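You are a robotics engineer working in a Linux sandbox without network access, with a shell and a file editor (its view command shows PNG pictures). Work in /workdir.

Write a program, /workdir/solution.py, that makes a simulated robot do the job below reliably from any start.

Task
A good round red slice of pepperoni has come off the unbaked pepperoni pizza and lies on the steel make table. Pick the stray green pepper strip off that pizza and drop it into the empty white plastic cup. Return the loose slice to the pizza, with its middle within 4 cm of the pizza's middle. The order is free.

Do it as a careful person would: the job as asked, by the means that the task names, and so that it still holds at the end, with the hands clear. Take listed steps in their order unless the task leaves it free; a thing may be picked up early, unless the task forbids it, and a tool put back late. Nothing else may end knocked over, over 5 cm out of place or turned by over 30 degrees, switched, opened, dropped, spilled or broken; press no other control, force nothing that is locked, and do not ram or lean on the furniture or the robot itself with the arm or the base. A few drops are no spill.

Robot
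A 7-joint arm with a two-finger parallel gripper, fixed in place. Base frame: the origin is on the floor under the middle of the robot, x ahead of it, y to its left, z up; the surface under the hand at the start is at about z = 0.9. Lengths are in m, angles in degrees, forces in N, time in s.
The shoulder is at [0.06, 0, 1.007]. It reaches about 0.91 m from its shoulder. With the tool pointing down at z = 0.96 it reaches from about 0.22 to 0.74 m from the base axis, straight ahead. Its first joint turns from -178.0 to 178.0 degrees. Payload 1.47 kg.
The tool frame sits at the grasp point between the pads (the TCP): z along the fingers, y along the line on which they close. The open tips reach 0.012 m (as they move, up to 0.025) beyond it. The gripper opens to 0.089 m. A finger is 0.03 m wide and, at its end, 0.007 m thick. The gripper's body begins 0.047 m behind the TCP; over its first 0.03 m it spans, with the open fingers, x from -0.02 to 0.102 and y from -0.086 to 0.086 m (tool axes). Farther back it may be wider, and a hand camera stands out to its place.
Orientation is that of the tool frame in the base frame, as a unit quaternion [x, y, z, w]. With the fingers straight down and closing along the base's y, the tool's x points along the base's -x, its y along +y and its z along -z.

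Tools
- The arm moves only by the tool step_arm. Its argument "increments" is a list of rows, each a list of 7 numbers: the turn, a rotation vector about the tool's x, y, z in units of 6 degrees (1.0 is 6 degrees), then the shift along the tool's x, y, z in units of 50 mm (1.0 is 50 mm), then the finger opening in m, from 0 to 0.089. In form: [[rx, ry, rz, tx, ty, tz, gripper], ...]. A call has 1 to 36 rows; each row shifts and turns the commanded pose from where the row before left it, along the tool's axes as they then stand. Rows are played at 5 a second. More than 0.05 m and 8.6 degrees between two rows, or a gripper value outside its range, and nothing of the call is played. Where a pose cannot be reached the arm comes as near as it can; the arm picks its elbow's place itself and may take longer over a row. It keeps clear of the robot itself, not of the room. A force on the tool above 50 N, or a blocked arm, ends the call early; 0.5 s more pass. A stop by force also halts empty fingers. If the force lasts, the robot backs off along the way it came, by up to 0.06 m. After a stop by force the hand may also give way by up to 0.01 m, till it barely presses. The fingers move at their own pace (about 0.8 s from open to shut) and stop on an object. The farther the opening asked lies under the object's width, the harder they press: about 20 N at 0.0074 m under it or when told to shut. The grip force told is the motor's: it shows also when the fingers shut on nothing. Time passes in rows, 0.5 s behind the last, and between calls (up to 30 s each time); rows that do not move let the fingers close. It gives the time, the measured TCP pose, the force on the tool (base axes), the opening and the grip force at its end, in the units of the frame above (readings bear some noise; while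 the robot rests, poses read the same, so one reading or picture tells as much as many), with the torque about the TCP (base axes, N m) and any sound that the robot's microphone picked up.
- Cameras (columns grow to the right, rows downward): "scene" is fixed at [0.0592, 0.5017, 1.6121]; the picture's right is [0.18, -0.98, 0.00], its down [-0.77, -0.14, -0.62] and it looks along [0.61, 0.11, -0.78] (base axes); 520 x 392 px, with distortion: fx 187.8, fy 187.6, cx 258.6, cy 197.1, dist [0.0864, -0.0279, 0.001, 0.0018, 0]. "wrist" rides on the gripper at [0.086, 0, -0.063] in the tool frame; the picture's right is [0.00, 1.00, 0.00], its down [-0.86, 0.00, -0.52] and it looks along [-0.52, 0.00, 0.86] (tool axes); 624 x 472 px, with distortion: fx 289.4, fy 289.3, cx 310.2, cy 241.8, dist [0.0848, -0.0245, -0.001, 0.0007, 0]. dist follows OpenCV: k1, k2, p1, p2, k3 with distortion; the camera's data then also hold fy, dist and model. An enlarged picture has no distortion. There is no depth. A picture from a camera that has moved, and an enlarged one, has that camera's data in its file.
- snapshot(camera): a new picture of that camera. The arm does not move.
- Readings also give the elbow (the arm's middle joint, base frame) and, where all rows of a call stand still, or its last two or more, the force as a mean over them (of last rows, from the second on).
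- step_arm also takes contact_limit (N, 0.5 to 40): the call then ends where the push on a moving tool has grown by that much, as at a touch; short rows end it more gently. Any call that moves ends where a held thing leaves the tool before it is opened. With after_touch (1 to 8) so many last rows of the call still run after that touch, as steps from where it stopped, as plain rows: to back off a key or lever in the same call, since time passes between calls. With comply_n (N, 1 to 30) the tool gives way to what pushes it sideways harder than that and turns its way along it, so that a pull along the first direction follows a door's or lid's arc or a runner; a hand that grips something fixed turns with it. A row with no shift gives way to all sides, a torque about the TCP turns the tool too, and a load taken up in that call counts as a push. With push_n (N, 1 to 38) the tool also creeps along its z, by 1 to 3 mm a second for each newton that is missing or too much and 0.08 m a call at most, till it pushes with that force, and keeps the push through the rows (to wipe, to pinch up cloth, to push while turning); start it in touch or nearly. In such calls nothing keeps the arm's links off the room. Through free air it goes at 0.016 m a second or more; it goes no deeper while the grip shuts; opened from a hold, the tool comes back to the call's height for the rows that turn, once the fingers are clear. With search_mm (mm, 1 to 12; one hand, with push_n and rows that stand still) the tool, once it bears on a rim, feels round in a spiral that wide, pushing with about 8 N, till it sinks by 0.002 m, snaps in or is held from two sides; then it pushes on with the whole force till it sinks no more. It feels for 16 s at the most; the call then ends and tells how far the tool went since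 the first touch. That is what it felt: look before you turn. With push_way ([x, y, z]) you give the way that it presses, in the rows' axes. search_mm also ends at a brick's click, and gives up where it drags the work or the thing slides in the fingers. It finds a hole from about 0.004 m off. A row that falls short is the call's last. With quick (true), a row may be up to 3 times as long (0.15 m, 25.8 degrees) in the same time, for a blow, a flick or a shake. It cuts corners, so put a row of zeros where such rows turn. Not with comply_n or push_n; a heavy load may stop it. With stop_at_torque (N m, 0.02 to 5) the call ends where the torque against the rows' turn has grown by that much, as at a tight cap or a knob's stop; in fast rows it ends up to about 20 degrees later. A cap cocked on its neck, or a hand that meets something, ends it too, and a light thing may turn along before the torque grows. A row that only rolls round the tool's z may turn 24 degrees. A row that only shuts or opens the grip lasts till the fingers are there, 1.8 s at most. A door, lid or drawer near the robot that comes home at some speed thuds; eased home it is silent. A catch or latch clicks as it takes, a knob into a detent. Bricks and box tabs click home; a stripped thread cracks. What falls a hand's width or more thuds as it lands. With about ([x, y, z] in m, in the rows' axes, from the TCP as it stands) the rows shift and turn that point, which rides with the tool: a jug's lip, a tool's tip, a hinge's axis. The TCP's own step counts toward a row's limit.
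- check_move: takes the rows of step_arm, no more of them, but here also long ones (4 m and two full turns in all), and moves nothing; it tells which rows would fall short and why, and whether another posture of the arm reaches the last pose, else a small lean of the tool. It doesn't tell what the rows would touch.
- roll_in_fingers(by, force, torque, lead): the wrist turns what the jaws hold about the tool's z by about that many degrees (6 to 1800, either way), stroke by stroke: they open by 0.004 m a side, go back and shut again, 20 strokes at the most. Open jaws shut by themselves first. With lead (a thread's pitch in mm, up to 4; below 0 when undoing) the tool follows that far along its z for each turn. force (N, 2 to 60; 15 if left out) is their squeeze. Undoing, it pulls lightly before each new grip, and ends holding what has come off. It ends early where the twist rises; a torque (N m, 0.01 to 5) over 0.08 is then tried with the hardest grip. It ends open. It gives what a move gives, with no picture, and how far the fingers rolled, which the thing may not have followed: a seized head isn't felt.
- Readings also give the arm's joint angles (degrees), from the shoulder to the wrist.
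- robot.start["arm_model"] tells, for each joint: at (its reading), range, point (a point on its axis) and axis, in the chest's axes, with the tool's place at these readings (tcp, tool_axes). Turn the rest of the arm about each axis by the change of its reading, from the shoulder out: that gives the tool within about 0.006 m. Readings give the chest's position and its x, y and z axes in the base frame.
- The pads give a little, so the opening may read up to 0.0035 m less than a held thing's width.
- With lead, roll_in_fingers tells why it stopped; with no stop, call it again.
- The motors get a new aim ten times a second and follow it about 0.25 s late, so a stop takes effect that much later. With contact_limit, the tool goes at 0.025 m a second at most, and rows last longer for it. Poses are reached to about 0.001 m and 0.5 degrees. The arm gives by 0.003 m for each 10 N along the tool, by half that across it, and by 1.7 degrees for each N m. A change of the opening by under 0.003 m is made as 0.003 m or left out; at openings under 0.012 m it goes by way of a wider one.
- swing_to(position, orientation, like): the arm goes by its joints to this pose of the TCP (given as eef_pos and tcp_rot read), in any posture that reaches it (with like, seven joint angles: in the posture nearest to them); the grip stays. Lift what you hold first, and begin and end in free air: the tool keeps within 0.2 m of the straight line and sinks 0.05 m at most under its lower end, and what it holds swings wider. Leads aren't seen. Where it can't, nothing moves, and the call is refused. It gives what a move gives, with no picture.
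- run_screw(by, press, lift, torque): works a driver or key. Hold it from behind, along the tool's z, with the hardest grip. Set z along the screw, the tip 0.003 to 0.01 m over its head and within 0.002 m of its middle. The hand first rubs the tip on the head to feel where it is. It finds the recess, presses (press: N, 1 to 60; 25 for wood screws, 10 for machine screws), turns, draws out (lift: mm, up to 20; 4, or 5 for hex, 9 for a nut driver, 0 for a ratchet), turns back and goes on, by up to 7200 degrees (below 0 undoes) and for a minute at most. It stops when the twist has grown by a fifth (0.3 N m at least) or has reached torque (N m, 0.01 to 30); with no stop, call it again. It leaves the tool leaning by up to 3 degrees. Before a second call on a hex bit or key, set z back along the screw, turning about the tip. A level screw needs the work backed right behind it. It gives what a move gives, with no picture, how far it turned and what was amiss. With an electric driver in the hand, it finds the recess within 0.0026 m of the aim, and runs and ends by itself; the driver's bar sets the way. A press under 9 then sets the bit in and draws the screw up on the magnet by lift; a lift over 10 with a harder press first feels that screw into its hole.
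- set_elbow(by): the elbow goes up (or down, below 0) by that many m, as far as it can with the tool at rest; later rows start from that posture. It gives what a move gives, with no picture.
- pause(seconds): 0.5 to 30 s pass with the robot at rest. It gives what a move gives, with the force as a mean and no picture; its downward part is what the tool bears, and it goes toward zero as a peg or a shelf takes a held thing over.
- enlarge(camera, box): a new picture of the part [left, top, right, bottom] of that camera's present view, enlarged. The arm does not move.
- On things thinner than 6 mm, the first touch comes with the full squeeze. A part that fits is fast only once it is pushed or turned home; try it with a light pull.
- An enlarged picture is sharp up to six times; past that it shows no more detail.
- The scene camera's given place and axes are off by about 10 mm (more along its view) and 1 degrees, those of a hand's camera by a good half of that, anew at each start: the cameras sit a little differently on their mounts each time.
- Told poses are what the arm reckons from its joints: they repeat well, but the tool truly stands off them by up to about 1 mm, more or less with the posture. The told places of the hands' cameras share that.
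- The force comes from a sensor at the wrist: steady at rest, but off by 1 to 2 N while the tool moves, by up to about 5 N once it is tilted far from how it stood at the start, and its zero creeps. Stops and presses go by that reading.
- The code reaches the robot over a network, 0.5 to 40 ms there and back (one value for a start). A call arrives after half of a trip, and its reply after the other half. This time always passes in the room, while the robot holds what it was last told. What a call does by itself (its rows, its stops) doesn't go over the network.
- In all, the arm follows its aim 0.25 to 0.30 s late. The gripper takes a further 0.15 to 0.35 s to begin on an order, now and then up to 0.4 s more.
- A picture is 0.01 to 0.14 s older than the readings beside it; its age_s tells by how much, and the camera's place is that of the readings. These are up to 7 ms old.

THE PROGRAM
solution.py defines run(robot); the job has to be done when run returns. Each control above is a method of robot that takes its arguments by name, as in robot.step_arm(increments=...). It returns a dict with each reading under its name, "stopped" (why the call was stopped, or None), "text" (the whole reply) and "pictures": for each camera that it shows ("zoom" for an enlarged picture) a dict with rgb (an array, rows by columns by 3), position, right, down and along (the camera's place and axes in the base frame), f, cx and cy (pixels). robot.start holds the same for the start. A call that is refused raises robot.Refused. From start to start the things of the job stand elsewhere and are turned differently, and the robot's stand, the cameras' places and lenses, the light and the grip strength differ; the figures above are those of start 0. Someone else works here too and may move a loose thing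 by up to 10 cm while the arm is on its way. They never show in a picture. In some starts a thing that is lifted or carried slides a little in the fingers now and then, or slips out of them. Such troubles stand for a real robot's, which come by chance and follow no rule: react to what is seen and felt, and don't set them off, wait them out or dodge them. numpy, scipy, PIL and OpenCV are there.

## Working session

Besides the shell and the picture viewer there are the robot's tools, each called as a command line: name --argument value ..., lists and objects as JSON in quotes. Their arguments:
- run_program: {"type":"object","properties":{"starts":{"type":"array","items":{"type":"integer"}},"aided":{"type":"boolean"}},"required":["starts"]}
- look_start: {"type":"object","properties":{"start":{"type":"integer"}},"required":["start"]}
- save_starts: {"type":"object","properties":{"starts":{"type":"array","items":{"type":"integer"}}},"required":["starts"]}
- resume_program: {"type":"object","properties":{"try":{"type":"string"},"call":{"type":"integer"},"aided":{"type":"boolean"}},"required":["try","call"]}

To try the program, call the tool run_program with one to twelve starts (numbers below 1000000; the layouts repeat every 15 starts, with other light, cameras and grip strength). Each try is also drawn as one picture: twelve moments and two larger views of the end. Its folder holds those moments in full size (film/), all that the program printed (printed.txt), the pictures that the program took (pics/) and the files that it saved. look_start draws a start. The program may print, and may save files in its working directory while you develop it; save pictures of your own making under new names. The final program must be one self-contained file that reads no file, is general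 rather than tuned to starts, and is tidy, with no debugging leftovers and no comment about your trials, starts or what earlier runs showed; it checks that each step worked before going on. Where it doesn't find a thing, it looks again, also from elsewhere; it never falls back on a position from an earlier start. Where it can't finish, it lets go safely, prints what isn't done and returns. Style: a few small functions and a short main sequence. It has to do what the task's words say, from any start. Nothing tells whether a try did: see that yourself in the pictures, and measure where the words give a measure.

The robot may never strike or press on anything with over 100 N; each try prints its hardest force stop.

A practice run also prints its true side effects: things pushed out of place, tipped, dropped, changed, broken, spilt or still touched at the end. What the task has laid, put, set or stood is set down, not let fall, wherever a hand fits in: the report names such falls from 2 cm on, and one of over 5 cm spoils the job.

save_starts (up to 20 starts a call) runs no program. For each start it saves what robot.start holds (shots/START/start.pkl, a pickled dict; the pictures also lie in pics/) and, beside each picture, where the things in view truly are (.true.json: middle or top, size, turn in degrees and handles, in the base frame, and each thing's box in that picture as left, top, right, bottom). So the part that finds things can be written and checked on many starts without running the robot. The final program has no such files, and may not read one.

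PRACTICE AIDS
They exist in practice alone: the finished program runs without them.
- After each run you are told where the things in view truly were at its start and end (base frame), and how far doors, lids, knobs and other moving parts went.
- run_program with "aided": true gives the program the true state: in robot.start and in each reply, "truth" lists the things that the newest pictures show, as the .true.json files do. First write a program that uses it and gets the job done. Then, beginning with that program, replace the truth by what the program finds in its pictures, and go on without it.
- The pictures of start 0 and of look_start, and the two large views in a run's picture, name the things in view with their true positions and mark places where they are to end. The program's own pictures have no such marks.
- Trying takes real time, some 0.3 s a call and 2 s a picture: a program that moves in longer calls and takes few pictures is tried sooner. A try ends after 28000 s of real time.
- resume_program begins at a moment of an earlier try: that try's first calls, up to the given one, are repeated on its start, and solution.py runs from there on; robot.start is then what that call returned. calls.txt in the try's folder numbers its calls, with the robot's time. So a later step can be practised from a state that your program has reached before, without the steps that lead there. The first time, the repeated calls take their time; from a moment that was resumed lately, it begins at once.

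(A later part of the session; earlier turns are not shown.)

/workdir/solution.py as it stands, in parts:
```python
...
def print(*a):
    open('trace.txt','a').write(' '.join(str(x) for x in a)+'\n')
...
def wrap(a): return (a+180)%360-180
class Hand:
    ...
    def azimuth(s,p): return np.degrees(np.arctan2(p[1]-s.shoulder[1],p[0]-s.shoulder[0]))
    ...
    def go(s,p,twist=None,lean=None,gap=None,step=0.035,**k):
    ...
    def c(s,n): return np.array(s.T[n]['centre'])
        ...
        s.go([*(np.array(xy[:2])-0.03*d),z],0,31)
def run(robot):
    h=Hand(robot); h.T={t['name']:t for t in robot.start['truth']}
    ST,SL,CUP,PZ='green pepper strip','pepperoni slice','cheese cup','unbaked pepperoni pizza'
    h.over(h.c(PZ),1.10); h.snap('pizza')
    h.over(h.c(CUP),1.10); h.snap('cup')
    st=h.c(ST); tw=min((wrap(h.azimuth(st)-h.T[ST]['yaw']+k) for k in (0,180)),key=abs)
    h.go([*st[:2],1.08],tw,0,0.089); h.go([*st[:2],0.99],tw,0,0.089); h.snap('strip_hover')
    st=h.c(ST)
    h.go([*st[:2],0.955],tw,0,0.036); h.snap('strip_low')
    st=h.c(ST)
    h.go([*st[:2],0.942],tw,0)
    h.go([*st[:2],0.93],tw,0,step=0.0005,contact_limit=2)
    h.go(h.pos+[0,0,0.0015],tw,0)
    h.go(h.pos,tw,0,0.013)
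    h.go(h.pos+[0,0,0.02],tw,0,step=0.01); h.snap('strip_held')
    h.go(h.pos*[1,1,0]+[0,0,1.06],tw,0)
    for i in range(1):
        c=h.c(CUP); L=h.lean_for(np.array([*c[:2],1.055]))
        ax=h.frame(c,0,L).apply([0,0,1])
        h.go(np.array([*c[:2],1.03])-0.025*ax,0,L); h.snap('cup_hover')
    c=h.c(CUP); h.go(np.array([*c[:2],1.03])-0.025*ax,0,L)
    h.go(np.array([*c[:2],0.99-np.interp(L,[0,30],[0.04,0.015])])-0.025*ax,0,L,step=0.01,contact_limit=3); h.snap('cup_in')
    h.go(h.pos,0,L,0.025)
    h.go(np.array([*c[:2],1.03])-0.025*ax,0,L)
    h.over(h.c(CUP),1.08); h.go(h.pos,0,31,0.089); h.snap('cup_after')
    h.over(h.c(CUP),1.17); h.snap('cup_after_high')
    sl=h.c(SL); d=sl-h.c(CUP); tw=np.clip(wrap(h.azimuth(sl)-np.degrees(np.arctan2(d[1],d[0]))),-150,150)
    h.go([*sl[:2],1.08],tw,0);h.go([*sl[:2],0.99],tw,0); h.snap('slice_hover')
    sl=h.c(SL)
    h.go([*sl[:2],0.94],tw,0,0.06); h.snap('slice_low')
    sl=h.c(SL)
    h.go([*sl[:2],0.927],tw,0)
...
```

```bash
cd /workdir; cat > tr.py <<'E'
import sys,re
L=open(sys.argv[1]).read().split('\n')
a,b=int(sys.argv[2]),int(sys.argv[3])
out=[]
for i,l in enumerate(L):
    if l.startswith('go'):
        m=re.search(r'-> (\[.*?\]) t (\S+) F (\[.*?\]) gap (\S+) (\S+) (.*)\[',l)
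        T=eval(L[i+1][6:]);T=dict(T)
        out.append(f"{len(out)} {m[1]} t{m[2]} F{m[3]} g{m[4]} {m[5]} st{T.get('green pe')} sl{T.get('pepperon')} {m[6][:70]}")
print('\n'.join(out[a:b]))
E
echo 1; python3 tr.py runs/004_start1/trace.txt 23 30; echo 4; python3 tr.py runs/004_start4/trace.txt 6 13;  python3 tr.py runs/004_start4/trace.txt 23 29; echo 7; python3 tr.py runs/004_start7/trace.txt 23 31; for s in 2 3 6 10 11 13 16; do echo $s; python3 tr.py runs/004_start$s/trace.txt 8 9;python3 tr.py runs/004_start$s/trace.txt 24 28 | cut -c1-75; done
```

```text
1
23 [0.5687, 0.3173, 0.9213] t49.1 F[-0.3, -0.1, 0.4] g0.0595 0.3 st[0.681, 0.276, 0.908] sl[0.568, 0.316, 0.901] stopped in row 9: the force on the tool changed by as much as was aske
24 [0.5679, 0.3169, 0.9232] t49.9 F[-0.2, -0.2, -0.1] g0.0595 0.1 st[0.681, 0.276, 0.908] sl[0.568, 0.316, 0.901]  
25 [0.5681, 0.317, 0.9243] t51.2 F[-0.4, 0.1, 2.3] g0.0372 3.1 st[0.681, 0.276, 0.908] sl[0.569, 0.317, 0.901]  
26 [0.5683, 0.3171, 0.9531] t52.4 F[-0.1, 0.3, -0.1] g0.0357 0.1 st[0.681, 0.276, 0.908] sl[0.569, 0.316, 0.901] stopped in row 4: the held thing left the tool; the commanded pose is 
27 [0.5682, 0.3173, 1.0395] t53.5 F[0.1, -0.2, -0.2] g0.0357 0.1 st[0.681, 0.276, 0.908] sl[0.569, 0.316, 0.901]  
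28 [0.3575, 0.4619, 1.0404] t55.7 F[0.0, 0.3, 0.2] g0.0357 0.1 st[0.681, 0.276, 0.908] sl[0.569, 0.316, 0.901]  
29 [0.3584, 0.4622, 0.9606] t56.8 F[-0.2, 0.3, 0.4] g0.0357 0.0 st[0.681, 0.276, 0.908] sl[0.569, 0.316, 0.901]  
4
6 [0.2632, 0.4606, 0.9391] t17.3 F[-0.2, -0.3, 1.0] g0.036 0.3 st[0.263, 0.461, 0.916] sl[0.524, 0.145, 0.901] stopped in row 9: the force on the tool changed by as much as was aske
7 [0.263, 0.4605, 0.9401] t18.1 F[0.0, 0.0, 0.0] g0.036 0.1 st[0.263, 0.461, 0.916] sl[0.524, 0.145, 0.901]  
8 [0.2631, 0.4604, 0.9403] t19.8 F[0.0, -0.1, 0.0] g0.0164 8.2 st[0.263, 0.461, 0.916] sl[0.524, 0.145, 0.901]  
9 [0.2632, 0.4603, 0.9609] t21.0 F[0.0, 0.0, -0.1] g0.0164 7.8 st[0.263, 0.461, 0.937] sl[0.524, 0.145, 0.901]  
10 [0.2635, 0.4596, 1.0602] t22.2 F[0.3, -0.4, -0.5] g0.0164 7.8 st[0.263, 0.46, 1.035] sl[0.524, 0.145, 0.901]  
11 [0.4749, 0.3381, 1.0559] t25.2 F[0.0, 0.3, 0.3] g0.012 0.1 st[0.462, 0.345, 0.904] sl[0.524, 0.145, 0.901] stopped in row 13: the held thing left the tool; the commanded pose is
12 [0.5513, 0.292, 1.0549] t26.9 F[0.3, -0.2, 0.2] g0.012 0.1 st[0.462, 0.345, 0.904] sl[0.524, 0.145, 0.901]  
23 [0.5245, 0.1452, 0.9212] t48.1 F[0.3, -0.2, 0.2] g0.06 0.1 st[0.462, 0.345, 0.904] sl[0.524, 0.145, 0.901] stopped in row 9: the force on the tool changed by as much as was aske
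24 [0.5246, 0.1449, 0.9233] t48.9 F[0.1, -0.3, -0.1] g0.06 0.1 st[0.462, 0.345, 0.904] sl[0.524, 0.145, 0.901]  
25 [0.5248, 0.1451, 0.9245] t51.0 F[-0.3, -0.3, 2.9] g0.0372 8.5 st[0.462, 0.345, 0.904] sl[0.525, 0.145, 0.901]  
26 [0.5238, 0.1448, 0.9532] t52.3 F[0.1, -0.4, 0.4] g0.036 0.1 st[0.462, 0.345, 0.904] sl[0.524, 0.145, 0.901] stopped in row 4: the held thing left the tool; the commanded pose is 
27 [0.5239, 0.1449, 1.0396] t53.5 F[0.2, -0.1, -0.1] g0.036 0.0 st[0.462, 0.345, 0.904] sl[0.524, 0.145, 0.901]  
28 [0.2662, 0.5354, 1.0391] t56.9 F[0.1, -0.7, -0.2] g0.036 0.1 st[0.462, 0.345, 0.904] sl[0.524, 0.145, 0.901]  
7
23 [0.5828, 0.2717, 0.9216] t46.7 F[-0.2, 0.0, 0.0] g0.0597 0.1 st[0.504, 0.163, 0.908] sl[0.582, 0.271, 0.901] stopped in row 7: the force on the tool changed by as much as was aske
24 [0.5821, 0.2718, 0.9239] t47.5 F[0.3, 0.5, -0.5] g0.0597 0.0 st[0.504, 0.163, 0.908] sl[0.582, 0.271, 0.901]  
25 [0.5827, 0.2719, 0.9249] t48.6 F[0.7, 0.3, 1.8] g0.0372 3.8 st[0.504, 0.163, 0.908] sl[0.581, 0.271, 0.901]  
26 [0.5824, 0.2715, 0.954] t50.0 F[-0.1, 0.3, -0.2] g0.0372 2.9 st[0.504, 0.163, 0.908] sl[0.581, 0.271, 0.931]  
27 [0.5819, 0.2718, 1.0407] t51.5 F[0.6, 0.0, -0.6] g0.0357 0.0 st[0.504, 0.163, 0.908] sl[0.598, 0.247, 0.901] stopped in row 3: the held thing left the tool; the commanded pose is 
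28 [0.3243, 0.4961, 1.0391] t54.1 F[0.8, -0.2, -0.4] g0.0357 0.0 st[0.504, 0.163, 0.908] sl[0.598, 0.247, 0.901]  
29 [0.3241, 0.4957, 0.9592] t55.2 F[0.6, 0.3, -0.2] g0.0357 0.1 st[0.504, 0.163, 0.908] sl[0.598, 0.247, 0.901]  
30 [0.3241, 0.4952, 0.9412] t56.2 F[-0.3, -0.4, -0.7] g0.0357 0.1 st[0.504, 0.163, 0.908] sl[0.598, 0.247, 0.901]  
2
8 [0.3244, 0.3476, 0.9409] t19.4 F[0.4, 0.0, 0.3] g0.0163 7.1 st[0.324, 0.348, 0.916] sl[0.571, 0.142, 0.901]  
24 [0.5701, 0.1405, 0.9242] t48.2 F[0.2, -0.2, 0.1] g0.0602 0.0 st[0.62, 0.
25 [0.5704, 0.1408, 0.9249] t49.6 F[1.2, -0.5, 2.6] g0.0378 3.3 st[0.62, 0.
26 [0.5698, 0.1407, 0.954] t51.0 F[0.8, -0.2, -0.2] g0.0371 2.6 st[0.62, 0.
27 [0.5704, 0.1404, 1.0399] t52.1 F[0.4, -0.3, -0.5] g0.0371 3.1 st[0.62, 0
3
8 [0.1751, 0.497, 0.9399] t18.9 F[0.0, -0.3, 0.5] g0.0164 6.2 st[0.175, 0.498, 0.916] sl[0.399, 0.405, 0.901]  
24 [0.3993, 0.4053, 0.923] t47.2 F[0.3, -0.3, -0.2] g0.0596 0.0 st[0.573, 0
25 [0.3997, 0.4055, 0.9242] t48.6 F[0.4, -0.9, 2.4] g0.0376 4.0 st[0.573, 0
26 [0.3993, 0.4059, 0.9529] t49.9 F[0.1, -0.2, -0.4] g0.0376 3.4 st[0.573, 
27 [0.399, 0.4047, 1.0393] t51.1 F[0.2, -0.6, -0.5] g0.0376 3.9 st[0.573, 0
6
8 [0.2039, 0.402, 0.9403] t22.5 F[-0.4, -0.2, 0.1] g0.0164 6.0 st[0.204, 0.402, 0.916] sl[0.53, 0.182, 0.901]  
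24 [0.5302, 0.182, 0.9236] t50.8 F[-0.2, -0.4, 0.4] g0.0596 0.0 st[0.702, 0
25 [0.5305, 0.1821, 0.9245] t51.9 F[0.2, -1.0, 2.8] g0.0383 5.5 st[0.702, 0
26 [0.5294, 0.1818, 0.9532] t53.3 F[-0.4, -0.2, 0.2] g0.038 3.3 st[0.702, 0
27 [0.5296, 0.182, 1.0402] t54.4 F[-0.4, -0.1, 0.0] g0.038 3.2 st[0.702, 0.
10
8 [0.3227, 0.4195, 0.9401] t25.8 F[0.3, 0.3, 0.3] g0.0163 8.0 st[0.323, 0.419, 0.916] sl[0.571, 0.182, 0.901]  
24 [0.5707, 0.1816, 0.9233] t56.4 F[0.1, 0.2, 0.2] g0.0599 0.0 st[0.746, 0.
25 [0.5709, 0.1816, 0.9243] t57.8 F[0.7, 0.0, 2.4] g0.0381 4.0 st[0.746, 0.
26 [0.5707, 0.1815, 0.9529] t59.1 F[0.1, 0.3, 0.0] g0.0377 3.8 st[0.746, 0.
27 [0.57, 0.1816, 1.0391] t60.3 F[0.3, 0.2, -0.6] g0.0377 3.1 st[0.746, 0.2
11
8 [0.1674, 0.3648, 0.94] t18.1 F[0.0, 0.0, 0.1] g0.0164 8.8 st[0.168, 0.365, 0.916] sl[0.525, 0.165, 0.901]  
24 [0.5247, 0.1645, 0.9228] t46.2 F[0.2, 0.1, 0.0] g0.06 0.0 st[0.398, 0.26
25 [0.5249, 0.1643, 0.924] t48.3 F[-0.5, -0.3, 2.6] g0.0376 4.4 st[0.398, 0
26 [0.5246, 0.1641, 0.9526] t49.6 F[-0.1, 0.0, -0.2] g0.0376 4.1 st[0.398, 
27 [0.5243, 0.1639, 1.0396] t50.9 F[-0.2, -0.2, -0.3] g0.0376 3.8 st[0.398,
13
8 [0.1572, 0.5146, 0.9402] t18.0 F[-0.1, 0.2, 0.1] g0.0164 8.7 st[0.157, 0.515, 0.916] sl[0.323, 0.247, 0.901]  
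24 [0.3242, 0.2473, 0.9236] t46.9 F[-0.1, 0.1, 0.0] g0.06 0.0 st[0.494, 0.4
25 [0.3243, 0.2479, 0.9244] t48.3 F[-1.0, 0.1, 3.0] g0.0376 3.7 st[0.494, 0
26 [0.3244, 0.2473, 0.9537] t49.6 F[-0.2, 0.0, 0.0] g0.0372 2.6 st[0.494, 0
27 [0.3241, 0.2474, 1.0394] t50.8 F[-0.1, 0.0, -0.3] g0.0372 3.2 st[0.494, 
16
8 [0.3554, 0.3865, 0.9403] t21.8 F[0.0, -0.2, 0.5] g0.0163 9.4 st[0.355, 0.388, 0.916] sl[0.568, 0.316, 0.901]  
24 [0.5682, 0.3159, 0.9234] t50.1 F[0.1, -0.2, -0.1] g0.06 0.1 st[0.68, 0.2
25 [0.5683, 0.3159, 0.9246] t51.5 F[0.1, -0.2, 2.6] g0.0372 4.4 st[0.68, 0.
26 [0.5679, 0.3153, 0.9533] t52.8 F[0.2, 0.0, 0.0] g0.0372 2.8 st[0.68, 0.2
27 [0.5675, 0.3155, 1.0401] t54.1 F[-0.2, 0.3, 0.3] g0.0372 3.0 st[0.68, 0.
```

```bash
cd /workdir; cp solution.py aided1.py; python3 - <<'E'
s=open('aided1.py').read()
s=s[:s.index("def run(robot)")]+'''
def run(robot):
    h=Hand(robot); h.T={t['name']:t for t in robot.start['truth']}
    SL,CUP='pepperoni slice','cheese cup'
    def sl(): return np.array([t for t in h.now['truth'] if t['name']==SL][0]['centre'])
    s0=sl(); d=s0-h.c(CUP); tw=np.clip(wrap(h.azimuth(s0)-np.degrees(np.arctan2(d[1],d[0]))),-150,150)
    d[2]=0; d*=0.08/np.linalg.norm(d)
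    h.go([*s0[:2],1.1],tw,0)
    out=open('res.txt','w')
    for g in [0.036,0.0345,0.033,0.030]*3:
        s=sl()
        h.go([*s[:2],0.927],tw,0,0.054)
        h.go([*s[:2],0.91],tw,0,step=0.001,contact_limit=2)
        h.go(h.pos+[0,0,0.001],tw,0)
        h.go(h.pos,tw,0,g); f=(h.now['finger_gap'],h.now['gripper_force'],h.now['force'][2])
        r=[]
        for p,st in ((h.pos+[0,0,0.02],0.01),(s0+d+[0,0,0.045],0.02),(s0+[0,0,0.045],0.02),(s0+[0,0,0.026],0.01)):
            x=h.go(p,tw,0,step=st); r.append((h.now['finger_gap'],h.now['gripper_force'],np.round((sl()-h.pos)*1000).astype(int).tolist(),'LOST' if x else ''))
            if x: break
        out.write(f'{g} {f} {r[0]} {len(r)} {r[-1]}\\n'); out.flush()
        h.go(h.pos,tw,0,0.054)
        h.go(h.pos+[0,0,0.02],tw,0)
'''
open('solution.py','w').write(s)
E
```

```text
(no output)
```

run_program --starts '[1,4,7]' --aided true

```text
start 1: the program ran to its end; ended at 140 s after 112 calls; force stops 0; side effects: pepperoni broken; picture: runs/005_start1/film.png
truly, at the start (base frame, m): green pepper strip middle [0.355, 0.387, 0.916], turned -51.0 degrees; cheese cup middle [0.686, 0.263, 0.945], turned 14.0 degrees; pepperoni slice middle [0.568, 0.316, 0.901], turned 143.0 degrees; unbaked pepperoni pizza middle [0.358, 0.462, 0.909], turned 20.0 degrees; pizza screen middle [0.358, 0.462, 0.902], turned -45.0 degrees
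truly, at the end (base frame, m): green pepper strip middle [0.355, 0.387, 0.916], turned -51.0 degrees; cheese cup middle [0.686, 0.263, 0.945], turned 14.0 degrees; pepperoni slice middle [0.567, 0.316, 0.901], turned 141.0 degrees; unbaked pepperoni pizza middle [0.358, 0.462, 0.909], turned 20.0 degrees; infrared thermometer middle [0.668, 0.54, 0.916], turned 155.0 degrees; pizza screen middle [0.358, 0.462, 0.902], turned -45.0 degrees; takeaway wing box lid middle [0.72, 0.056, 0.958], turned to -0.0 degrees (shut 0.0, open 150.0); takeaway wing box middle [0.721, 0.057, 0.92], turned -45.0 degrees
truly, parts that move: infrared thermometer button slides from 0 (shut) to 2 (open) mm: -0 at the start, -0 to -0 on the way, -0 at the end; takeaway wing box lid turns from 0 (shut) to 150 (open) degrees: -0 at the start, -0 to -0 on the way, -0 at the end; ticket print button slides from 0 (shut) to 2 (open) mm: -0 at the start, -0 to -0 on the way, -0 at the end; make table right drawer slides from 0 (shut) to 343 (open) mm: 0 at the start, 0 to 0 on the way, 0 at the end

start 4: the program ran to its end; ended at 143 s after 109 calls; force stops 0; side effects: pepperoni broken; picture: runs/005_start4/film.png
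truly, at the start (base frame, m): green pepper strip middle [0.263, 0.461, 0.916], turned -51.0 degrees; cheese cup middle [0.551, 0.292, 0.945], turned 12.0 degrees; pepperoni slice middle [0.524, 0.145, 0.901], turned 23.0 degrees; unbaked pepperoni pizza middle [0.266, 0.535, 0.909], turned 20.0 degrees; pizza screen middle [0.266, 0.535, 0.902], turned -45.0 degrees; make table right drawer middle [0.326, 0.397, 0.764], slid to 0.0 (shut 0.0, open 0.343); infrared thermometer middle [0.576, 0.613, 0.916], turned 155.0 degrees; infrared thermometer button middle [0.585, 0.632, 0.935], slid to -0.0 (shut 0.0, open 0.002)
truly, at the end (base frame, m): green pepper strip middle [0.263, 0.461, 0.916], turned -51.0 degrees; cheese cup middle [0.551, 0.292, 0.945], turned 12.0 degrees; pepperoni slice middle [0.524, 0.145, 0.901], turned 34.0 degrees; unbaked pepperoni pizza middle [0.266, 0.535, 0.909], turned 20.0 degrees; takeaway wing box lid middle [0.685, 0.021, 0.958], turned to -0.0 degrees (shut 0.0, open 150.0); takeaway wing box middle [0.686, 0.021, 0.92], turned -45.0 degrees
truly, parts that move: make table right drawer slides from 0 (shut) to 343 (open) mm: 0 at the start, 0 to 0 on the way, 0 at the end; infrared thermometer button slides from 0 (shut) to 2 (open) mm: -0 at the start, -0 to -0 on the way, -0 at the end; takeaway wing box lid turns from 0 (shut) to 150 (open) degrees: -0 at the start, -0 to -0 on the way, -0 at the end

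start 7: the program ran to its end; ended at 147 s after 116 calls; force stops 0; side effects: none; picture: runs/005_start7/film.png
truly, at the start (base frame, m): green pepper strip middle [0.321, 0.421, 0.916], turned -51.0 degrees; cheese cup middle [0.51, 0.147, 0.945], turned -138.0 degrees; pepperoni slice middle [0.582, 0.271, 0.901], turned 12.0 degrees; unbaked pepperoni pizza middle [0.324, 0.496, 0.909], turned 20.0 degrees
truly, at the end (base frame, m): green pepper strip middle [0.321, 0.421, 0.916], turned -51.0 degrees; cheese cup middle [0.51, 0.147, 0.945], turned -138.0 degrees; pepperoni slice middle [0.581, 0.27, 0.901], turned 15.0 degrees; unbaked pepperoni pizza middle [0.324, 0.496, 0.909], turned 20.0 degrees; takeaway wing box lid middle [0.72, 0.056, 0.958], turned to -0.0 degrees (shut 0.0, open 150.0); takeaway wing box middle [0.721, 0.057, 0.92], turned -45.0 degrees; infrared thermometer middle [0.634, 0.574, 0.916], turned 155.0 degrees; pizza screen middle [0.324, 0.496, 0.902], turned -45.0 degrees
truly, parts that move: takeaway wing box lid turns from 0 (shut) to 150 (open) degrees: -0 at the start, -0 to -0 on the way, -0 at the end; infrared thermometer button slides from 0 (shut) to 2 (open) mm: -0 at the start, -0 to -0 on the way, -0 at the end; ticket print button slides from 0 (shut) to 2 (open) mm: -0 at the start, -0 to -0 on the way, -0 at the end; make table right drawer slides from 0 (shut) to 343 (open) mm: 0 at the start, 0 to 0 on the way, 0 at the end; pizza box lid turns from 0 (shut) to 115 (open) degrees: -0 at the start, -0 to -0 on the way, -0 at the end
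```

```bash
cd /workdir; tail -n 20 runs/005_*/res.txt
```

```text
==> runs/005_start1/res.txt <==
0.036 (0.0372, 3.3, 2.5) (0.0372, 3.1, [1, 1, -23], '') 4 (0.0372, 3.2, [1, 0, -23], '')
0.0345 (0.036, 4.6, 2.7) (0.036, 4.0, [-1, 0, -23], '') 4 (0.036, 3.9, [0, 0, -24], '')
0.033 (0.0347, 6.8, 2.4) (0.0347, 6.1, [-1, 0, -22], '') 3 (0.0319, 0.0, [-38, 18, -45], 'LOST')
0.03 (0.0329, 9.3, 3.7) (0.0325, 9.2, [0, 0, -23], '') 4 (0.0325, 8.6, [1, 0, -23], '')
0.036 (0.0369, 2.8, 2.2) (0.0369, 1.9, [-1, 2, -23], '') 4 (0.0369, 2.3, [-1, 1, -23], '')
0.0345 (0.036, 3.2, 2.3) (0.036, 2.6, [0, -1, -23], '') 4 (0.036, 2.7, [0, -1, -23], '')
0.033 (0.0329, 16.9, 4.2) (0.0329, 0.0, [-1, -1, -41], 'LOST') 1 (0.0329, 0.0, [-1, -1, -41], 'LOST')
0.03 (0.0316, 5.1, 4.0) (0.0316, 3.7, [-2, 1, -24], '') 2 (0.0301, 0.0, [-2, 1, -44], 'LOST')
0.036 (0.036, 0.1, 0.3) (0.036, 0.0, [0, -1, -46], '') 4 (0.036, 0.0, [-76, 33, -26], '')
0.0345 (0.0344, 2.3, 2.3) (0.0335, 0.0, [0, 1, -43], 'LOST') 1 (0.0335, 0.0, [0, 1, -43], 'LOST')
0.033 (0.0335, 2.9, 2.6) (0.0332, 1.9, [-2, 0, -23], '') 4 (0.0332, 2.2, [-1, 0, -23], '')
0.03 (0.0313, 5.7, 3.2) (0.0307, 5.4, [0, 0, -23], '') 4 (0.0307, 4.9, [-1, 0, -23], '')

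==> runs/005_start4/res.txt <==
0.036 (0.0368, 7.3, 2.7) (0.0356, 0.0, [1, 0, -43], 'LOST') 1 (0.0356, 0.0, [1, 0, -43], 'LOST')
0.0345 (0.0352, 6.8, 2.8) (0.034, 0.0, [0, -1, -42], 'LOST') 1 (0.034, 0.0, [0, -1, -42], 'LOST')
0.033 (0.0348, 6.0, 2.7) (0.0348, 5.4, [0, 0, -23], '') 4 (0.0348, 5.4, [0, 1, -23], '')
0.03 (0.034, 7.6, 2.8) (0.0332, 7.4, [0, 0, -24], '') 4 (0.0332, 7.4, [0, 0, -23], '')
0.036 (0.0372, 3.4, 2.5) (0.0368, 1.8, [0, -1, -23], '') 4 (0.0356, 0.3, [0, 1, -26], 'LOST')
0.0345 (0.0356, 4.0, 2.8) (0.0356, 3.4, [0, -1, -24], '') 4 (0.0356, 3.4, [0, 0, -24], '')
0.033 (0.034, 5.4, 2.7) (0.034, 4.3, [0, 0, -23], '') 3 (0.0316, 0.0, [-5, -28, -45], 'LOST')
0.03 (0.0332, 8.0, 3.6) (0.0324, 6.9, [0, 0, -23], '') 3 (0.0292, 0.1, [-6, -40, -45], 'LOST')
0.036 (0.0364, 3.1, 2.8) (0.036, 2.0, [0, 0, -23], '') 3 (0.0352, 0.0, [-4, -27, -45], 'LOST')
0.0345 (0.036, 4.1, 2.8) (0.0356, 2.9, [0, 1, -22], '') 3 (0.034, 0.1, [1, -2, -45], 'LOST')
0.033 (0.0336, 7.8, 4.7) (0.0364, 0.0, [0, 0, -42], 'LOST') 1 (0.0364, 0.0, [0, 0, -42], 'LOST')
0.03 (0.032, 6.5, 4.3) (0.032, 5.7, [-1, 0, -23], '') 4 (0.032, 5.6, [0, 0, -23], '')

==> runs/005_start7/res.txt <==
0.036 (0.0376, 3.7, 1.5) (0.0372, 3.0, [0, 2, -23], '') 4 (0.0372, 2.5, [0, 1, -23], '')
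0.0345 (0.0361, 5.8, 2.2) (0.0361, 4.5, [-1, 1, -22], '') 4 (0.0361, 4.3, [-1, 0, -23], '')
0.033 (0.0353, 6.0, 1.4) (0.035, 6.0, [-1, 0, -24], '') 4 (0.035, 5.7, [-1, 0, -24], '')
0.03 (0.0334, 9.9, 2.3) (0.0331, 8.0, [-1, 0, -23], '') 4 (0.0331, 8.6, [0, 0, -24], '')
0.036 (0.0369, 3.5, 1.7) (0.0357, 0.0, [-1, 1, -43], 'LOST') 1 (0.0357, 0.0, [-1, 1, -43], 'LOST')
0.0345 (0.0365, 4.3, 1.8) (0.0361, 3.6, [-1, 0, -24], '') 4 (0.0361, 2.9, [-1, 0, -23], '')
0.033 (0.035, 5.9, 2.1) (0.035, 4.6, [-1, 1, -24], '') 4 (0.035, 4.5, [-1, 0, -23], '')
0.03 (0.0334, 8.4, 2.8) (0.0331, 7.3, [-1, 0, -23], '') 4 (0.0331, 7.5, [-1, 0, -24], '')
0.036 (0.0372, 2.9, 1.8) (0.0369, 2.7, [-1, 0, -24], '') 4 (0.0369, 2.1, [-1, 0, -24], '')
0.0345 (0.0365, 3.1, 2.1) (0.0361, 2.4, [-1, 2, -24], '') 2 (0.035, 0.1, [-18, -25, -45], 'LOST')
0.033 (0.035, 5.6, 2.2) (0.035, 4.7, [-1, 0, -24], '') 4 (0.035, 5.0, [-1, 0, -24], '')
0.03 (0.0327, 9.3, 2.0) (0.0327, 8.2, [-2, -1, -24], '') 4 (0.0327, 8.2, [-1, -1, -24], '')
```

```bash
cd /workdir; python3 - <<'E'
s=open('solution.py').read()
s=s.replace("[0.036,0.0345,0.033,0.030]*3","[0.036]*14")
s=s.replace("h.go(h.pos+[0,0,0.001],tw,0)","h.go(h.pos+[0,0,0.0015],tw,0)")
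s=s.replace("h.go(h.pos,tw,0,g); f=(h.now['finger_gap'],h.now['gripper_force'],h.now['force'][2])","h.go(h.pos,tw,0,g); f=(h.now['finger_gap'],h.now['gripper_force'],h.now['force'][2]); h.now=robot.pause(seconds=0.5); f+=(h.now['finger_gap'],h.now['gripper_force'])")
s=s.replace("(h.pos+[0,0,0.02],0.01)","(h.pos+[0,0,0.02],0.005)")
open('solution.py','w').write(s)
E
```

```text
(no output)
```

run_program --starts '[4,2]' --aided true

```text
start 4: the program ran to its end; ended at 187 s after 145 calls; force stops 0; side effects: pepperoni broken; picture: runs/006_start4/film.png
truly, at the start (base frame, m): green pepper strip middle [0.263, 0.461, 0.916], turned -51.0 degrees; cheese cup middle [0.551, 0.292, 0.945], turned 12.0 degrees; pepperoni slice middle [0.524, 0.145, 0.901], turned 23.0 degrees; unbaked pepperoni pizza middle [0.266, 0.535, 0.909], turned 20.0 degrees; pizza screen middle [0.266, 0.535, 0.902], turned -45.0 degrees; make table right drawer middle [0.326, 0.397, 0.764], slid to 0.0 (shut 0.0, open 0.343); infrared thermometer middle [0.576, 0.613, 0.916], turned 155.0 degrees; infrared thermometer button middle [0.585, 0.632, 0.935], slid to -0.0 (shut 0.0, open 0.002)
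truly, at the end (base frame, m): green pepper strip middle [0.263, 0.461, 0.916], turned -51.0 degrees; cheese cup middle [0.551, 0.292, 0.945], turned 12.0 degrees; pepperoni slice middle [0.522, 0.145, 0.901], turned 64.0 degrees; unbaked pepperoni pizza middle [0.266, 0.535, 0.909], turned 20.0 degrees; takeaway wing box lid middle [0.685, 0.021, 0.958], turned to -0.0 degrees (shut 0.0, open 150.0); takeaway wing box middle [0.686, 0.021, 0.92], turned -45.0 degrees
truly, parts that move: make table right drawer slides from 0 (shut) to 343 (open) mm: 0 at the start, 0 to 0 on the way, 0 at the end; infrared thermometer button slides from 0 (shut) to 2 (open) mm: -0 at the start, -0 to -0 on the way, -0 at the end; takeaway wing box lid turns from 0 (shut) to 150 (open) degrees: -0 at the start, -0 to -0 on the way, -0 at the end

start 2: the program ran to its end; ended at 190 s after 153 calls; force stops 0; side effects: none; picture: runs/006_start2/film.png
truly, at the start (base frame, m): green pepper strip middle [0.324, 0.348, 0.916], turned -51.0 degrees; cheese cup middle [0.622, 0.27, 0.945], turned 151.0 degrees; pepperoni slice middle [0.571, 0.142, 0.901], turned 23.0 degrees; unbaked pepperoni pizza middle [0.327, 0.422, 0.909], turned 20.0 degrees
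truly, at the end (base frame, m): green pepper strip middle [0.324, 0.348, 0.916], turned -51.0 degrees; cheese cup middle [0.622, 0.27, 0.945], turned 151.0 degrees; pepperoni slice middle [0.571, 0.142, 0.901], turned 23.0 degrees; unbaked pepperoni pizza middle [0.327, 0.422, 0.909], turned 20.0 degrees; takeaway wing box lid middle [0.685, 0.021, 0.958], turned to -0.0 degrees (shut 0.0, open 150.0); takeaway wing box middle [0.686, 0.021, 0.92], turned -45.0 degrees; infrared thermometer middle [0.636, 0.5, 0.916], turned 155.0 degrees; pizza screen middle [0.327, 0.422, 0.902], turned -45.0 degrees; infrared thermometer button middle [0.645, 0.519, 0.935], slid to -0.0 (shut 0.0, open 0.002); ticket print button middle [0.89, 0.41, 0.966], slid to -0.0 (shut 0.0, open 0.002)
truly, parts that move: takeaway wing box lid turns from 0 (shut) to 150 (open) degrees: -0 at the start, -0 to -0 on the way, -0 at the end; infrared thermometer button slides from 0 (shut) to 2 (open) mm: -0 at the start, -0 to -0 on the way, -0 at the end; ticket print button slides from 0 (shut) to 2 (open) mm: -0 at the start, -0 to -0 on the way, -0 at the end; make table right drawer slides from 0 (shut) to 343 (open) mm: 0 at the start, 0 to 0 on the way, 0 at the end; pizza box lid turns from 0 (shut) to 115 (open) degrees: -0 at the start, -0 to -0 on the way, -0 at the end
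```

```bash
cd /workdir; tail -n 20 runs/006_*/res.txt | cut -c6-
```

```text
uns/006_start2/res.txt <==
 (0.0378, 3.2, 1.9, 0.0371, 2.9) (0.0371, 3.4, [0, 0, -23], '') 4 (0.0371, 3.2, [0, 1, -24], '')
 (0.0378, 3.7, 2.6, 0.0378, 2.6) (0.0371, 2.6, [0, -1, -23], '') 4 (0.0371, 3.0, [0, -1, -24], '')
 (0.0378, 2.7, 1.6, 0.0378, 2.7) (0.0378, 2.8, [0, -1, -23], '') 4 (0.0378, 2.8, [-1, -1, -23], '')
 (0.0381, 3.8, 2.3, 0.0378, 2.8) (0.0378, 3.0, [0, 0, -23], '') 4 (0.0378, 3.2, [0, 1, -24], '')
 (0.0371, 3.7, 1.6, 0.0368, 3.5) (0.0368, 3.0, [0, 0, -23], '') 4 (0.0368, 3.3, [0, 0, -24], '')
 (0.0371, 3.0, 1.7, 0.0371, 2.7) (0.0371, 2.7, [0, 0, -23], '') 4 (0.0371, 2.5, [0, 0, -23], '')
 (0.0378, 3.4, 2.9, 0.0371, 3.3) (0.0371, 2.3, [0, 0, -23], '') 4 (0.0371, 2.8, [-1, 0, -24], '')
 (0.0378, 3.7, 2.2, 0.0378, 3.7) (0.0371, 2.8, [0, 0, -23], '') 4 (0.0371, 2.3, [0, 0, -23], '')
 (0.0378, 3.4, 1.2, 0.0378, 2.9) (0.0378, 2.6, [-1, 0, -23], '') 4 (0.0378, 2.8, [0, 0, -24], '')
 (0.0378, 3.6, 1.8, 0.0378, 2.9) (0.0378, 2.7, [-1, 0, -24], '') 4 (0.0378, 2.4, [0, 0, -24], '')
 (0.0381, 3.5, 2.9, 0.0378, 3.3) (0.0358, 0.1, [0, -1, -43], 'LOST') 1 (0.0358, 0.1, [0, -1, -43], 'LOST')
 (0.0378, 3.8, 1.9, 0.0371, 2.8) (0.0371, 2.1, [1, 0, -23], '') 4 (0.0371, 2.5, [0, 1, -23], '')
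 (0.0378, 3.8, 2.7, 0.0378, 3.0) (0.0378, 2.9, [-1, -1, -23], '') 4 (0.0378, 2.7, [0, -1, -24], '')
 (0.0378, 3.8, 1.4, 0.0378, 2.6) (0.0378, 2.5, [0, 0, -23], '') 4 (0.0378, 2.4, [0, 0, -24], '')

uns/006_start4/res.txt <==
 (0.0364, 6.5, 2.8, 0.0396, 0.0) (0.0356, 0.1, [-4, -5, -43], 'LOST') 1 (0.0356, 0.1, [-4, -5, -43], 'LOST')
 (0.036, 7.1, 2.2, 0.0388, 5.8) (0.046, 0.1, [0, 0, -43], 'LOST') 1 (0.046, 0.1, [0, 0, -43], 'LOST')
 (0.0368, 2.9, 2.5, 0.0368, 2.5) (0.0364, 2.6, [0, 0, -23], '') 4 (0.0364, 2.2, [0, 1, -23], '')
 (0.0368, 3.3, 2.7, 0.0368, 2.5) (0.0364, 1.9, [0, -1, -23], '') 4 (0.0364, 2.3, [0, -1, -23], '')
 (0.032, 13.0, 5.5, 0.034, 9.0) (0.0356, 2.1, [0, 0, -23], '') 4 (0.0356, 2.0, [0, 0, -23], '')
 (0.036, 3.2, 2.6, 0.036, 2.9) (0.0356, 2.6, [1, 0, -23], '') 4 (0.0356, 2.5, [1, 1, -23], '')
 (0.0368, 1.8, 2.5, 0.0364, 2.7) (0.0364, 1.6, [1, -1, -23], '') 2 (0.0356, 0.1, [6, 30, -44], 'LOST')
 (0.0364, 1.8, 1.6, 0.0364, 1.9) (0.0364, 1.8, [-1, 0, -24], '') 4 (0.0364, 1.7, [0, 0, -23], '')
 (0.036, 3.8, 2.7, 0.038, 5.5) (0.0364, 1.9, [-1, 0, -23], '') 4 (0.0364, 1.8, [0, 0, -23], '')
 (0.036, 2.9, 1.0, 0.036, 2.2) (0.036, 1.5, [0, 1, -23], '') 4 (0.0348, 0.0, [-8, -44, -26], '')
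 (0.0368, 1.9, 2.5, 0.0368, 1.6) (0.0364, 1.4, [-1, 0, -23], '') 4 (0.0364, 1.3, [0, 1, -23], '')
 (0.0368, 2.8, 2.5, 0.0364, 2.1) (0.0364, 1.3, [0, -1, -23], '') 4 (0.0364, 1.3, [0, -1, -23], '')
 (0.038, 4.0, 0.6, 0.036, 1.7) (0.036, 1.4, [0, 1, -24], '') 4 (0.0348, 0.2, [-1, -1, -26], '')
 (0.0372, 2.4, 2.0, 0.0352, 5.5) (0.0368, 1.7, [0, 0, -23], 'LOST') 1 (0.0368, 1.7, [0, 0, -23], 'LOST')
```

```bash
cd /workdir; python3 - <<'E'
s=open('solution.py').read()
s=s.replace("for g in [0.036]*14:","g=0.036\n    for up in [0.0035]*4+[0.003]*5+[0.0025]*6:")
s=s.replace("h.go(h.pos+[0,0,0.0015],tw,0)","z=h.pos[2]; h.go(h.pos+[0,0,up],tw,0)")
s=s.replace("f'{g} {f}","f'{up} {z} {f}")
s=s.replace("{r[0]} {len(r)} {r[-1]}","{r[0][:2]} {len(r)} {r[-1]}")
s=s.replace("h.go(h.pos,tw,0,0.054)","h.go(h.pos*[1,1,0]+[0,0,0.927],tw,0,step=0.01);h.go(h.pos,tw,0,0.054)")
open('solution.py','w').write(s)
E
```

```text
(no output)
```

run_program --starts '[4,1]' --aided true

```text
start 4: the program ran to its end; ended at 223 s after 182 calls; force stops 0; side effects: none; picture: runs/007_start4/film.png
truly, at the start (base frame, m): green pepper strip middle [0.263, 0.461, 0.916], turned -51.0 degrees; cheese cup middle [0.551, 0.292, 0.945], turned 12.0 degrees; pepperoni slice middle [0.524, 0.145, 0.901], turned 23.0 degrees; unbaked pepperoni pizza middle [0.266, 0.535, 0.909], turned 20.0 degrees; pizza screen middle [0.266, 0.535, 0.902], turned -45.0 degrees; make table right drawer middle [0.326, 0.397, 0.764], slid to 0.0 (shut 0.0, open 0.343); infrared thermometer middle [0.576, 0.613, 0.916], turned 155.0 degrees; infrared thermometer button middle [0.585, 0.632, 0.935], slid to -0.0 (shut 0.0, open 0.002)
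truly, at the end (base frame, m): green pepper strip middle [0.263, 0.461, 0.916], turned -51.0 degrees; cheese cup middle [0.551, 0.292, 0.945], turned 12.0 degrees; pepperoni slice middle [0.524, 0.145, 0.901], turned 35.0 degrees; unbaked pepperoni pizza middle [0.266, 0.535, 0.909], turned 20.0 degrees; takeaway wing box lid middle [0.685, 0.021, 0.958], turned to -0.0 degrees (shut 0.0, open 150.0); takeaway wing box middle [0.686, 0.021, 0.92], turned -45.0 degrees
truly, parts that move: make table right drawer slides from 0 (shut) to 343 (open) mm: 0 at the start, 0 to 0 on the way, 0 at the end; infrared thermometer button slides from 0 (shut) to 2 (open) mm: -0 at the start, -0 to -0 on the way, -0 at the end; takeaway wing box lid turns from 0 (shut) to 150 (open) degrees: -0 at the start, -0 to -0 on the way, -0 at the end

start 1: the program ran to its end; ended at 207 s after 174 calls; force stops 0; side effects: none; picture: runs/007_start1/film.png
truly, at the start (base frame, m): green pepper strip middle [0.355, 0.387, 0.916], turned -51.0 degrees; cheese cup middle [0.686, 0.263, 0.945], turned 14.0 degrees; pepperoni slice middle [0.568, 0.316, 0.901], turned 143.0 degrees; unbaked pepperoni pizza middle [0.358, 0.462, 0.909], turned 20.0 degrees; pizza screen middle [0.358, 0.462, 0.902], turned -45.0 degrees
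truly, at the end (base frame, m): green pepper strip middle [0.355, 0.387, 0.916], turned -51.0 degrees; cheese cup middle [0.686, 0.263, 0.945], turned 14.0 degrees; pepperoni slice middle [0.518, 0.338, 0.901], turned 146.0 degrees; unbaked pepperoni pizza middle [0.358, 0.462, 0.909], turned 20.0 degrees; infrared thermometer middle [0.668, 0.54, 0.916], turned 155.0 degrees; pizza screen middle [0.358, 0.462, 0.902], turned -45.0 degrees; takeaway wing box lid middle [0.72, 0.056, 0.958], turned to -0.0 degrees (shut 0.0, open 150.0); takeaway wing box middle [0.721, 0.057, 0.92], turned -45.0 degrees
truly, parts that move: infrared thermometer button slides from 0 (shut) to 2 (open) mm: -0 at the start, -0 to -0 on the way, -0 at the end; takeaway wing box lid turns from 0 (shut) to 150 (open) degrees: -0 at the start, -0 to -0 on the way, -0 at the end; ticket print button slides from 0 (shut) to 2 (open) mm: -0 at the start, -0 to -0 on the way, -0 at the end; make table right drawer slides from 0 (shut) to 343 (open) mm: 0 at the start, 0 to 0 on the way, 0 at the end
```

```bash
cd /workdir; tail -n 20 runs/007_*/res.txt
```

```text
==> runs/007_start1/res.txt <==
0.0035 0.9223 (0.036, 0.1, 2.6, 0.036, 0.1) (0.036, 0.1) 4 (0.036, 0.2, [1, 0, -26], '')
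0.0035 0.9221 (0.036, 0.0, 2.3, 0.036, 0.1) (0.036, 0.0) 4 (0.036, 0.1, [0, 1, -26], '')
0.0035 0.9224 (0.036, 0.1, 2.7, 0.036, 0.0) (0.036, 0.0) 4 (0.036, 0.1, [0, 1, -26], '')
0.0035 0.9224 (0.036, 0.2, 2.6, 0.036, 0.0) (0.036, 0.2) 4 (0.036, 0.0, [0, 1, -26], '')
0.003 0.9223 (0.036, 0.0, 2.6, 0.036, 0.0) (0.036, 0.0) 4 (0.036, 0.0, [0, 2, -26], '')
0.003 0.9221 (0.036, 0.0, 2.3, 0.036, 0.1) (0.036, 0.0) 4 (0.036, 0.0, [0, 3, -26], '')
0.003 0.9222 (0.036, 0.3, 2.2, 0.036, 0.6) (0.036, 0.2) 4 (0.036, 0.2, [0, 4, -26], '')
0.003 0.9222 (0.036, 0.1, 2.7, 0.036, 0.1) (0.036, 0.0) 4 (0.036, 0.0, [0, 4, -26], '')
0.003 0.9222 (0.0341, 0.8, 2.8, 0.0372, 0.0) (0.036, 0.0) 4 (0.036, 0.1, [0, 3, -26], '')
0.0025 0.9225 (0.036, 0.2, 2.8, 0.036, 0.9) (0.036, 0.0) 4 (0.036, 0.2, [0, 4, -26], '')
0.0025 0.9221 (0.0459, 0.9, 0.1, 0.0363, 0.1) (0.0363, 0.1) 1 (0.0363, 0.1, [2, 5, -26], 'LOST')
0.0025 0.9223 (0.0341, 0.1, 2.4, 0.0344, 1.4) (0.0369, 0.0) 4 (0.0372, 0.2, [2, 8, -26], '')
0.0025 0.9222 (0.0357, 0.4, 0.7, 0.0357, 0.8) (0.0357, 0.0) 1 (0.0357, 0.0, [-4, -7, -30], 'LOST')
0.0025 0.9223 (0.0372, 3.5, 0.2, 0.0372, 3.2) (0.0369, 2.8) 3 (0.0357, 0.1, [-37, 17, -45], 'LOST')
0.0025 0.9224 (0.0357, 0.3, 2.4, 0.0357, 0.0) (0.0357, 0.0) 4 (0.0357, 0.1, [-50, 22, -26], '')

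==> runs/007_start4/res.txt <==
0.0035 0.9223 (0.036, 0.2, 2.7, 0.036, 0.2) (0.036, 0.1) 4 (0.036, 0.1, [1, 0, -26], '')
0.0035 0.9224 (0.036, 0.1, 2.8, 0.036, 0.1) (0.036, 0.0) 4 (0.036, 0.0, [1, 0, -26], '')
0.0035 0.9224 (0.036, 0.3, 3.0, 0.036, 0.2) (0.036, 0.1) 4 (0.036, 0.0, [1, -1, -26], '')
0.0035 0.9223 (0.036, 0.1, 2.5, 0.036, 0.0) (0.036, 0.1) 4 (0.036, 0.1, [3, -1, -26], '')
0.003 0.9222 (0.036, 0.2, 2.8, 0.036, 0.1) (0.036, 0.0) 4 (0.036, 0.1, [4, -2, -26], '')
0.003 0.9224 (0.0348, 0.4, 2.8, 0.0348, 1.4) (0.0344, 0.1) 4 (0.0344, 0.2, [1, -1, -26], '')
0.003 0.9222 (0.036, 0.5, 3.4, 0.036, 0.3) (0.0356, 0.0) 4 (0.0356, 0.2, [-1, -1, -26], '')
0.003 0.9224 (0.0356, 0.0, 2.7, 0.0356, 0.8) (0.0356, 0.0) 4 (0.0356, 0.1, [0, -1, -26], '')
0.003 0.9223 (0.0356, 0.0, 2.8, 0.0356, 0.1) (0.0356, 0.1) 4 (0.0356, 0.1, [-1, -1, -26], '')
0.0025 0.9223 (0.0356, 0.4, 4.0, 0.0356, 0.4) (0.0356, 0.0) 4 (0.0356, 0.1, [1, -2, -26], '')
0.0025 0.9223 (0.0356, 0.7, 1.1, 0.0356, 0.1) (0.0356, 0.0) 4 (0.0356, 0.0, [0, -1, -26], '')
0.0025 0.9223 (0.0372, 4.1, 0.4, 0.0372, 3.3) (0.0372, 3.7) 4 (0.0372, 3.5, [0, 1, -24], '')
0.0025 0.9222 (0.0372, 3.7, 0.3, 0.0372, 4.1) (0.0372, 4.1) 4 (0.0372, 4.0, [0, 0, -23], '')
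0.0025 0.9224 (0.0376, 3.3, 0.4, 0.0372, 3.1) (0.0372, 2.9) 4 (0.0372, 2.7, [0, 0, -23], '')
0.0025 0.9224 (0.036, 6.8, 2.2, 0.0356, 3.2) (0.0356, 4.3) 4 (0.0356, 4.6, [0, 0, -24], '')
```

```bash
cd /workdir; python3 - <<'E'
s=open('aided1.py').read()
s=s[:s.index("def run(robot)")]+'''
def run(robot):
    h=Hand(robot); h.T={t['name']:t for t in robot.start['truth']}
    SL,CUP='pepperoni slice','cheese cup'
    def sl(): return np.array([t for t in h.now['truth'] if t['name']==SL][0]['centre'])
    s0=sl(); d=s0-h.c(CUP); tw=np.clip(wrap(h.azimuth(s0)-np.degrees(np.arctan2(d[1],d[0]))),-150,150)
    h.go([*s0[:2],1.1],tw,0)
    out=open('res.txt','w')
    def rd(): return f"({h.now['finger_gap']*1000:.1f} {h.now['gripper_force']} z{h.now['force'][2]})"
    for i in range(18):
        s=sl()
        h.go([*s[:2],0.927],tw,0,0.048)
        h.go([*s[:2],0.91],tw,0,step=0.001,contact_limit=2); z=h.pos[2]; r=rd()
        h.go(h.pos,tw,0,0.041); r+=rd()
        h.go(h.pos,tw,0,0.0365); r+=rd()
        h.now=robot.pause(seconds=0.5); r+=rd()
        x=h.go(h.pos+[0,0,0.01],tw,0,step=0.003); r+=rd()
        out.write(f'{z} {r} {np.round((sl()-h.pos)*1000).astype(int).tolist()} {"LOST" if x else ""}\\n'); out.flush()
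        h.go(h.pos*[1,1,0]+[0,0,0.926],tw,0,step=0.01);h.go(h.pos,tw,0,0.048)
'''
open('solution.py','w').write(s)
E
cat > geo.py <<'E'
import json,cv2,numpy as np
def load(f):
    c=json.load(open(f[:-4]+'.json')); c={k:(np.array(v) if isinstance(v,list) else v) for k,v in c.items()}
    c['rgb']=cv2.imread(f)[...,::-1].copy(); return c
E
python3 - <<'E'
import sys; sys.path.insert(0,'/workdir')
from geo import *
for f in ['003_start0/pics/037','003_start0/pics/039']:
    c=load(f'/workdir/runs/{f}_wrist.png'); a=c['rgb'].astype(float)
    m=((a[...,0]>1.5*a[...,1])&(a[...,0]>25)).astype(np.uint8)
    cs,_=cv2.findContours(m,0,1); k=max(cs,key=cv2.contourArea).astype(np.float32)
    u=cv2.undistortPoints(k,np.array([[c['f'],0,c['cx']],[0,c['fy'],c['cy']],[0,0,1]]),c['dist'])[:,0]
    d=u[:,:1]*c['right']+u[:,1:]*c['down']+c['along']; p=c['position']+d*((0.902-c['position'][2])/d[:,2:])
    print(cv2.fitEllipse((p[:,:2]*1000).astype(np.float32)))
E
```

```text
((489.50018310546875, 191.5841827392578), (43.033931732177734, 43.47432327270508), 125.66181182861328)
((488.8831787109375, 191.83804321289062), (42.45446014404297, 43.73002624511719), 124.16085052490234)
```

run_program --starts '[4,1]' --aided true

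```text
start 4: the program ran to its end; ended at 191 s after 146 calls; force stops 0; side effects: none; picture: runs/008_start4/film.png
truly, at the start (base frame, m): green pepper strip middle [0.263, 0.461, 0.916], turned -51.0 degrees; cheese cup middle [0.551, 0.292, 0.945], turned 12.0 degrees; pepperoni slice middle [0.524, 0.145, 0.901], turned 23.0 degrees; unbaked pepperoni pizza middle [0.266, 0.535, 0.909], turned 20.0 degrees; pizza screen middle [0.266, 0.535, 0.902], turned -45.0 degrees; make table right drawer middle [0.326, 0.397, 0.764], slid to 0.0 (shut 0.0, open 0.343); infrared thermometer middle [0.576, 0.613, 0.916], turned 155.0 degrees; infrared thermometer button middle [0.585, 0.632, 0.935], slid to -0.0 (shut 0.0, open 0.002)
truly, at the end (base frame, m): green pepper strip middle [0.263, 0.461, 0.916], turned -51.0 degrees; cheese cup middle [0.551, 0.292, 0.945], turned 12.0 degrees; pepperoni slice middle [0.523, 0.145, 0.901], turned 34.0 degrees; unbaked pepperoni pizza middle [0.266, 0.535, 0.909], turned 20.0 degrees; takeaway wing box middle [0.686, 0.021, 0.92], turned -45.0 degrees; takeaway wing box lid middle [0.685, 0.021, 0.958], turned to -0.0 degrees (shut 0.0, open 150.0)
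truly, parts that move: make table right drawer slides from 0 (shut) to 343 (open) mm: 0 at the start, 0 to 0 on the way, 0 at the end; infrared thermometer button slides from 0 (shut) to 2 (open) mm: -0 at the start, -0 to -0 on the way, -0 at the end; takeaway wing box lid turns from 0 (shut) to 150 (open) degrees: -0 at the start, -0 to -0 on the way, -0 at the end

start 1: the program ran to its end; ended at 182 s after 145 calls; force stops 0; side effects: pepperoni broken; picture: runs/008_start1/film.png
truly, at the start (base frame, m): green pepper strip middle [0.355, 0.387, 0.916], turned -51.0 degrees; cheese cup middle [0.686, 0.263, 0.945], turned 14.0 degrees; pepperoni slice middle [0.568, 0.316, 0.901], turned 143.0 degrees; unbaked pepperoni pizza middle [0.358, 0.462, 0.909], turned 20.0 degrees; pizza screen middle [0.358, 0.462, 0.902], turned -45.0 degrees
truly, at the end (base frame, m): green pepper strip middle [0.355, 0.387, 0.916], turned -51.0 degrees; cheese cup middle [0.686, 0.263, 0.945], turned 14.0 degrees; pepperoni slice middle [0.57, 0.317, 0.901], turned 141.0 degrees; unbaked pepperoni pizza middle [0.358, 0.462, 0.909], turned 20.0 degrees; infrared thermometer middle [0.668, 0.54, 0.916], turned 155.0 degrees; pizza screen middle [0.358, 0.462, 0.902], turned -45.0 degrees; takeaway wing box middle [0.721, 0.057, 0.92], turned -45.0 degrees; takeaway wing box lid middle [0.72, 0.056, 0.958], turned to -0.0 degrees (shut 0.0, open 150.0)
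truly, parts that move: infrared thermometer button slides from 0 (shut) to 2 (open) mm: -0 at the start, -0 to -0 on the way, -0 at the end; takeaway wing box lid turns from 0 (shut) to 150 (open) degrees: -0 at the start, -0 to -0 on the way, -0 at the end; ticket print button slides from 0 (shut) to 2 (open) mm: -0 at the start, -0 to -0 on the way, -0 at the end; make table right drawer slides from 0 (shut) to 343 (open) mm: 0 at the start, 0 to 0 on the way, 0 at the end
```

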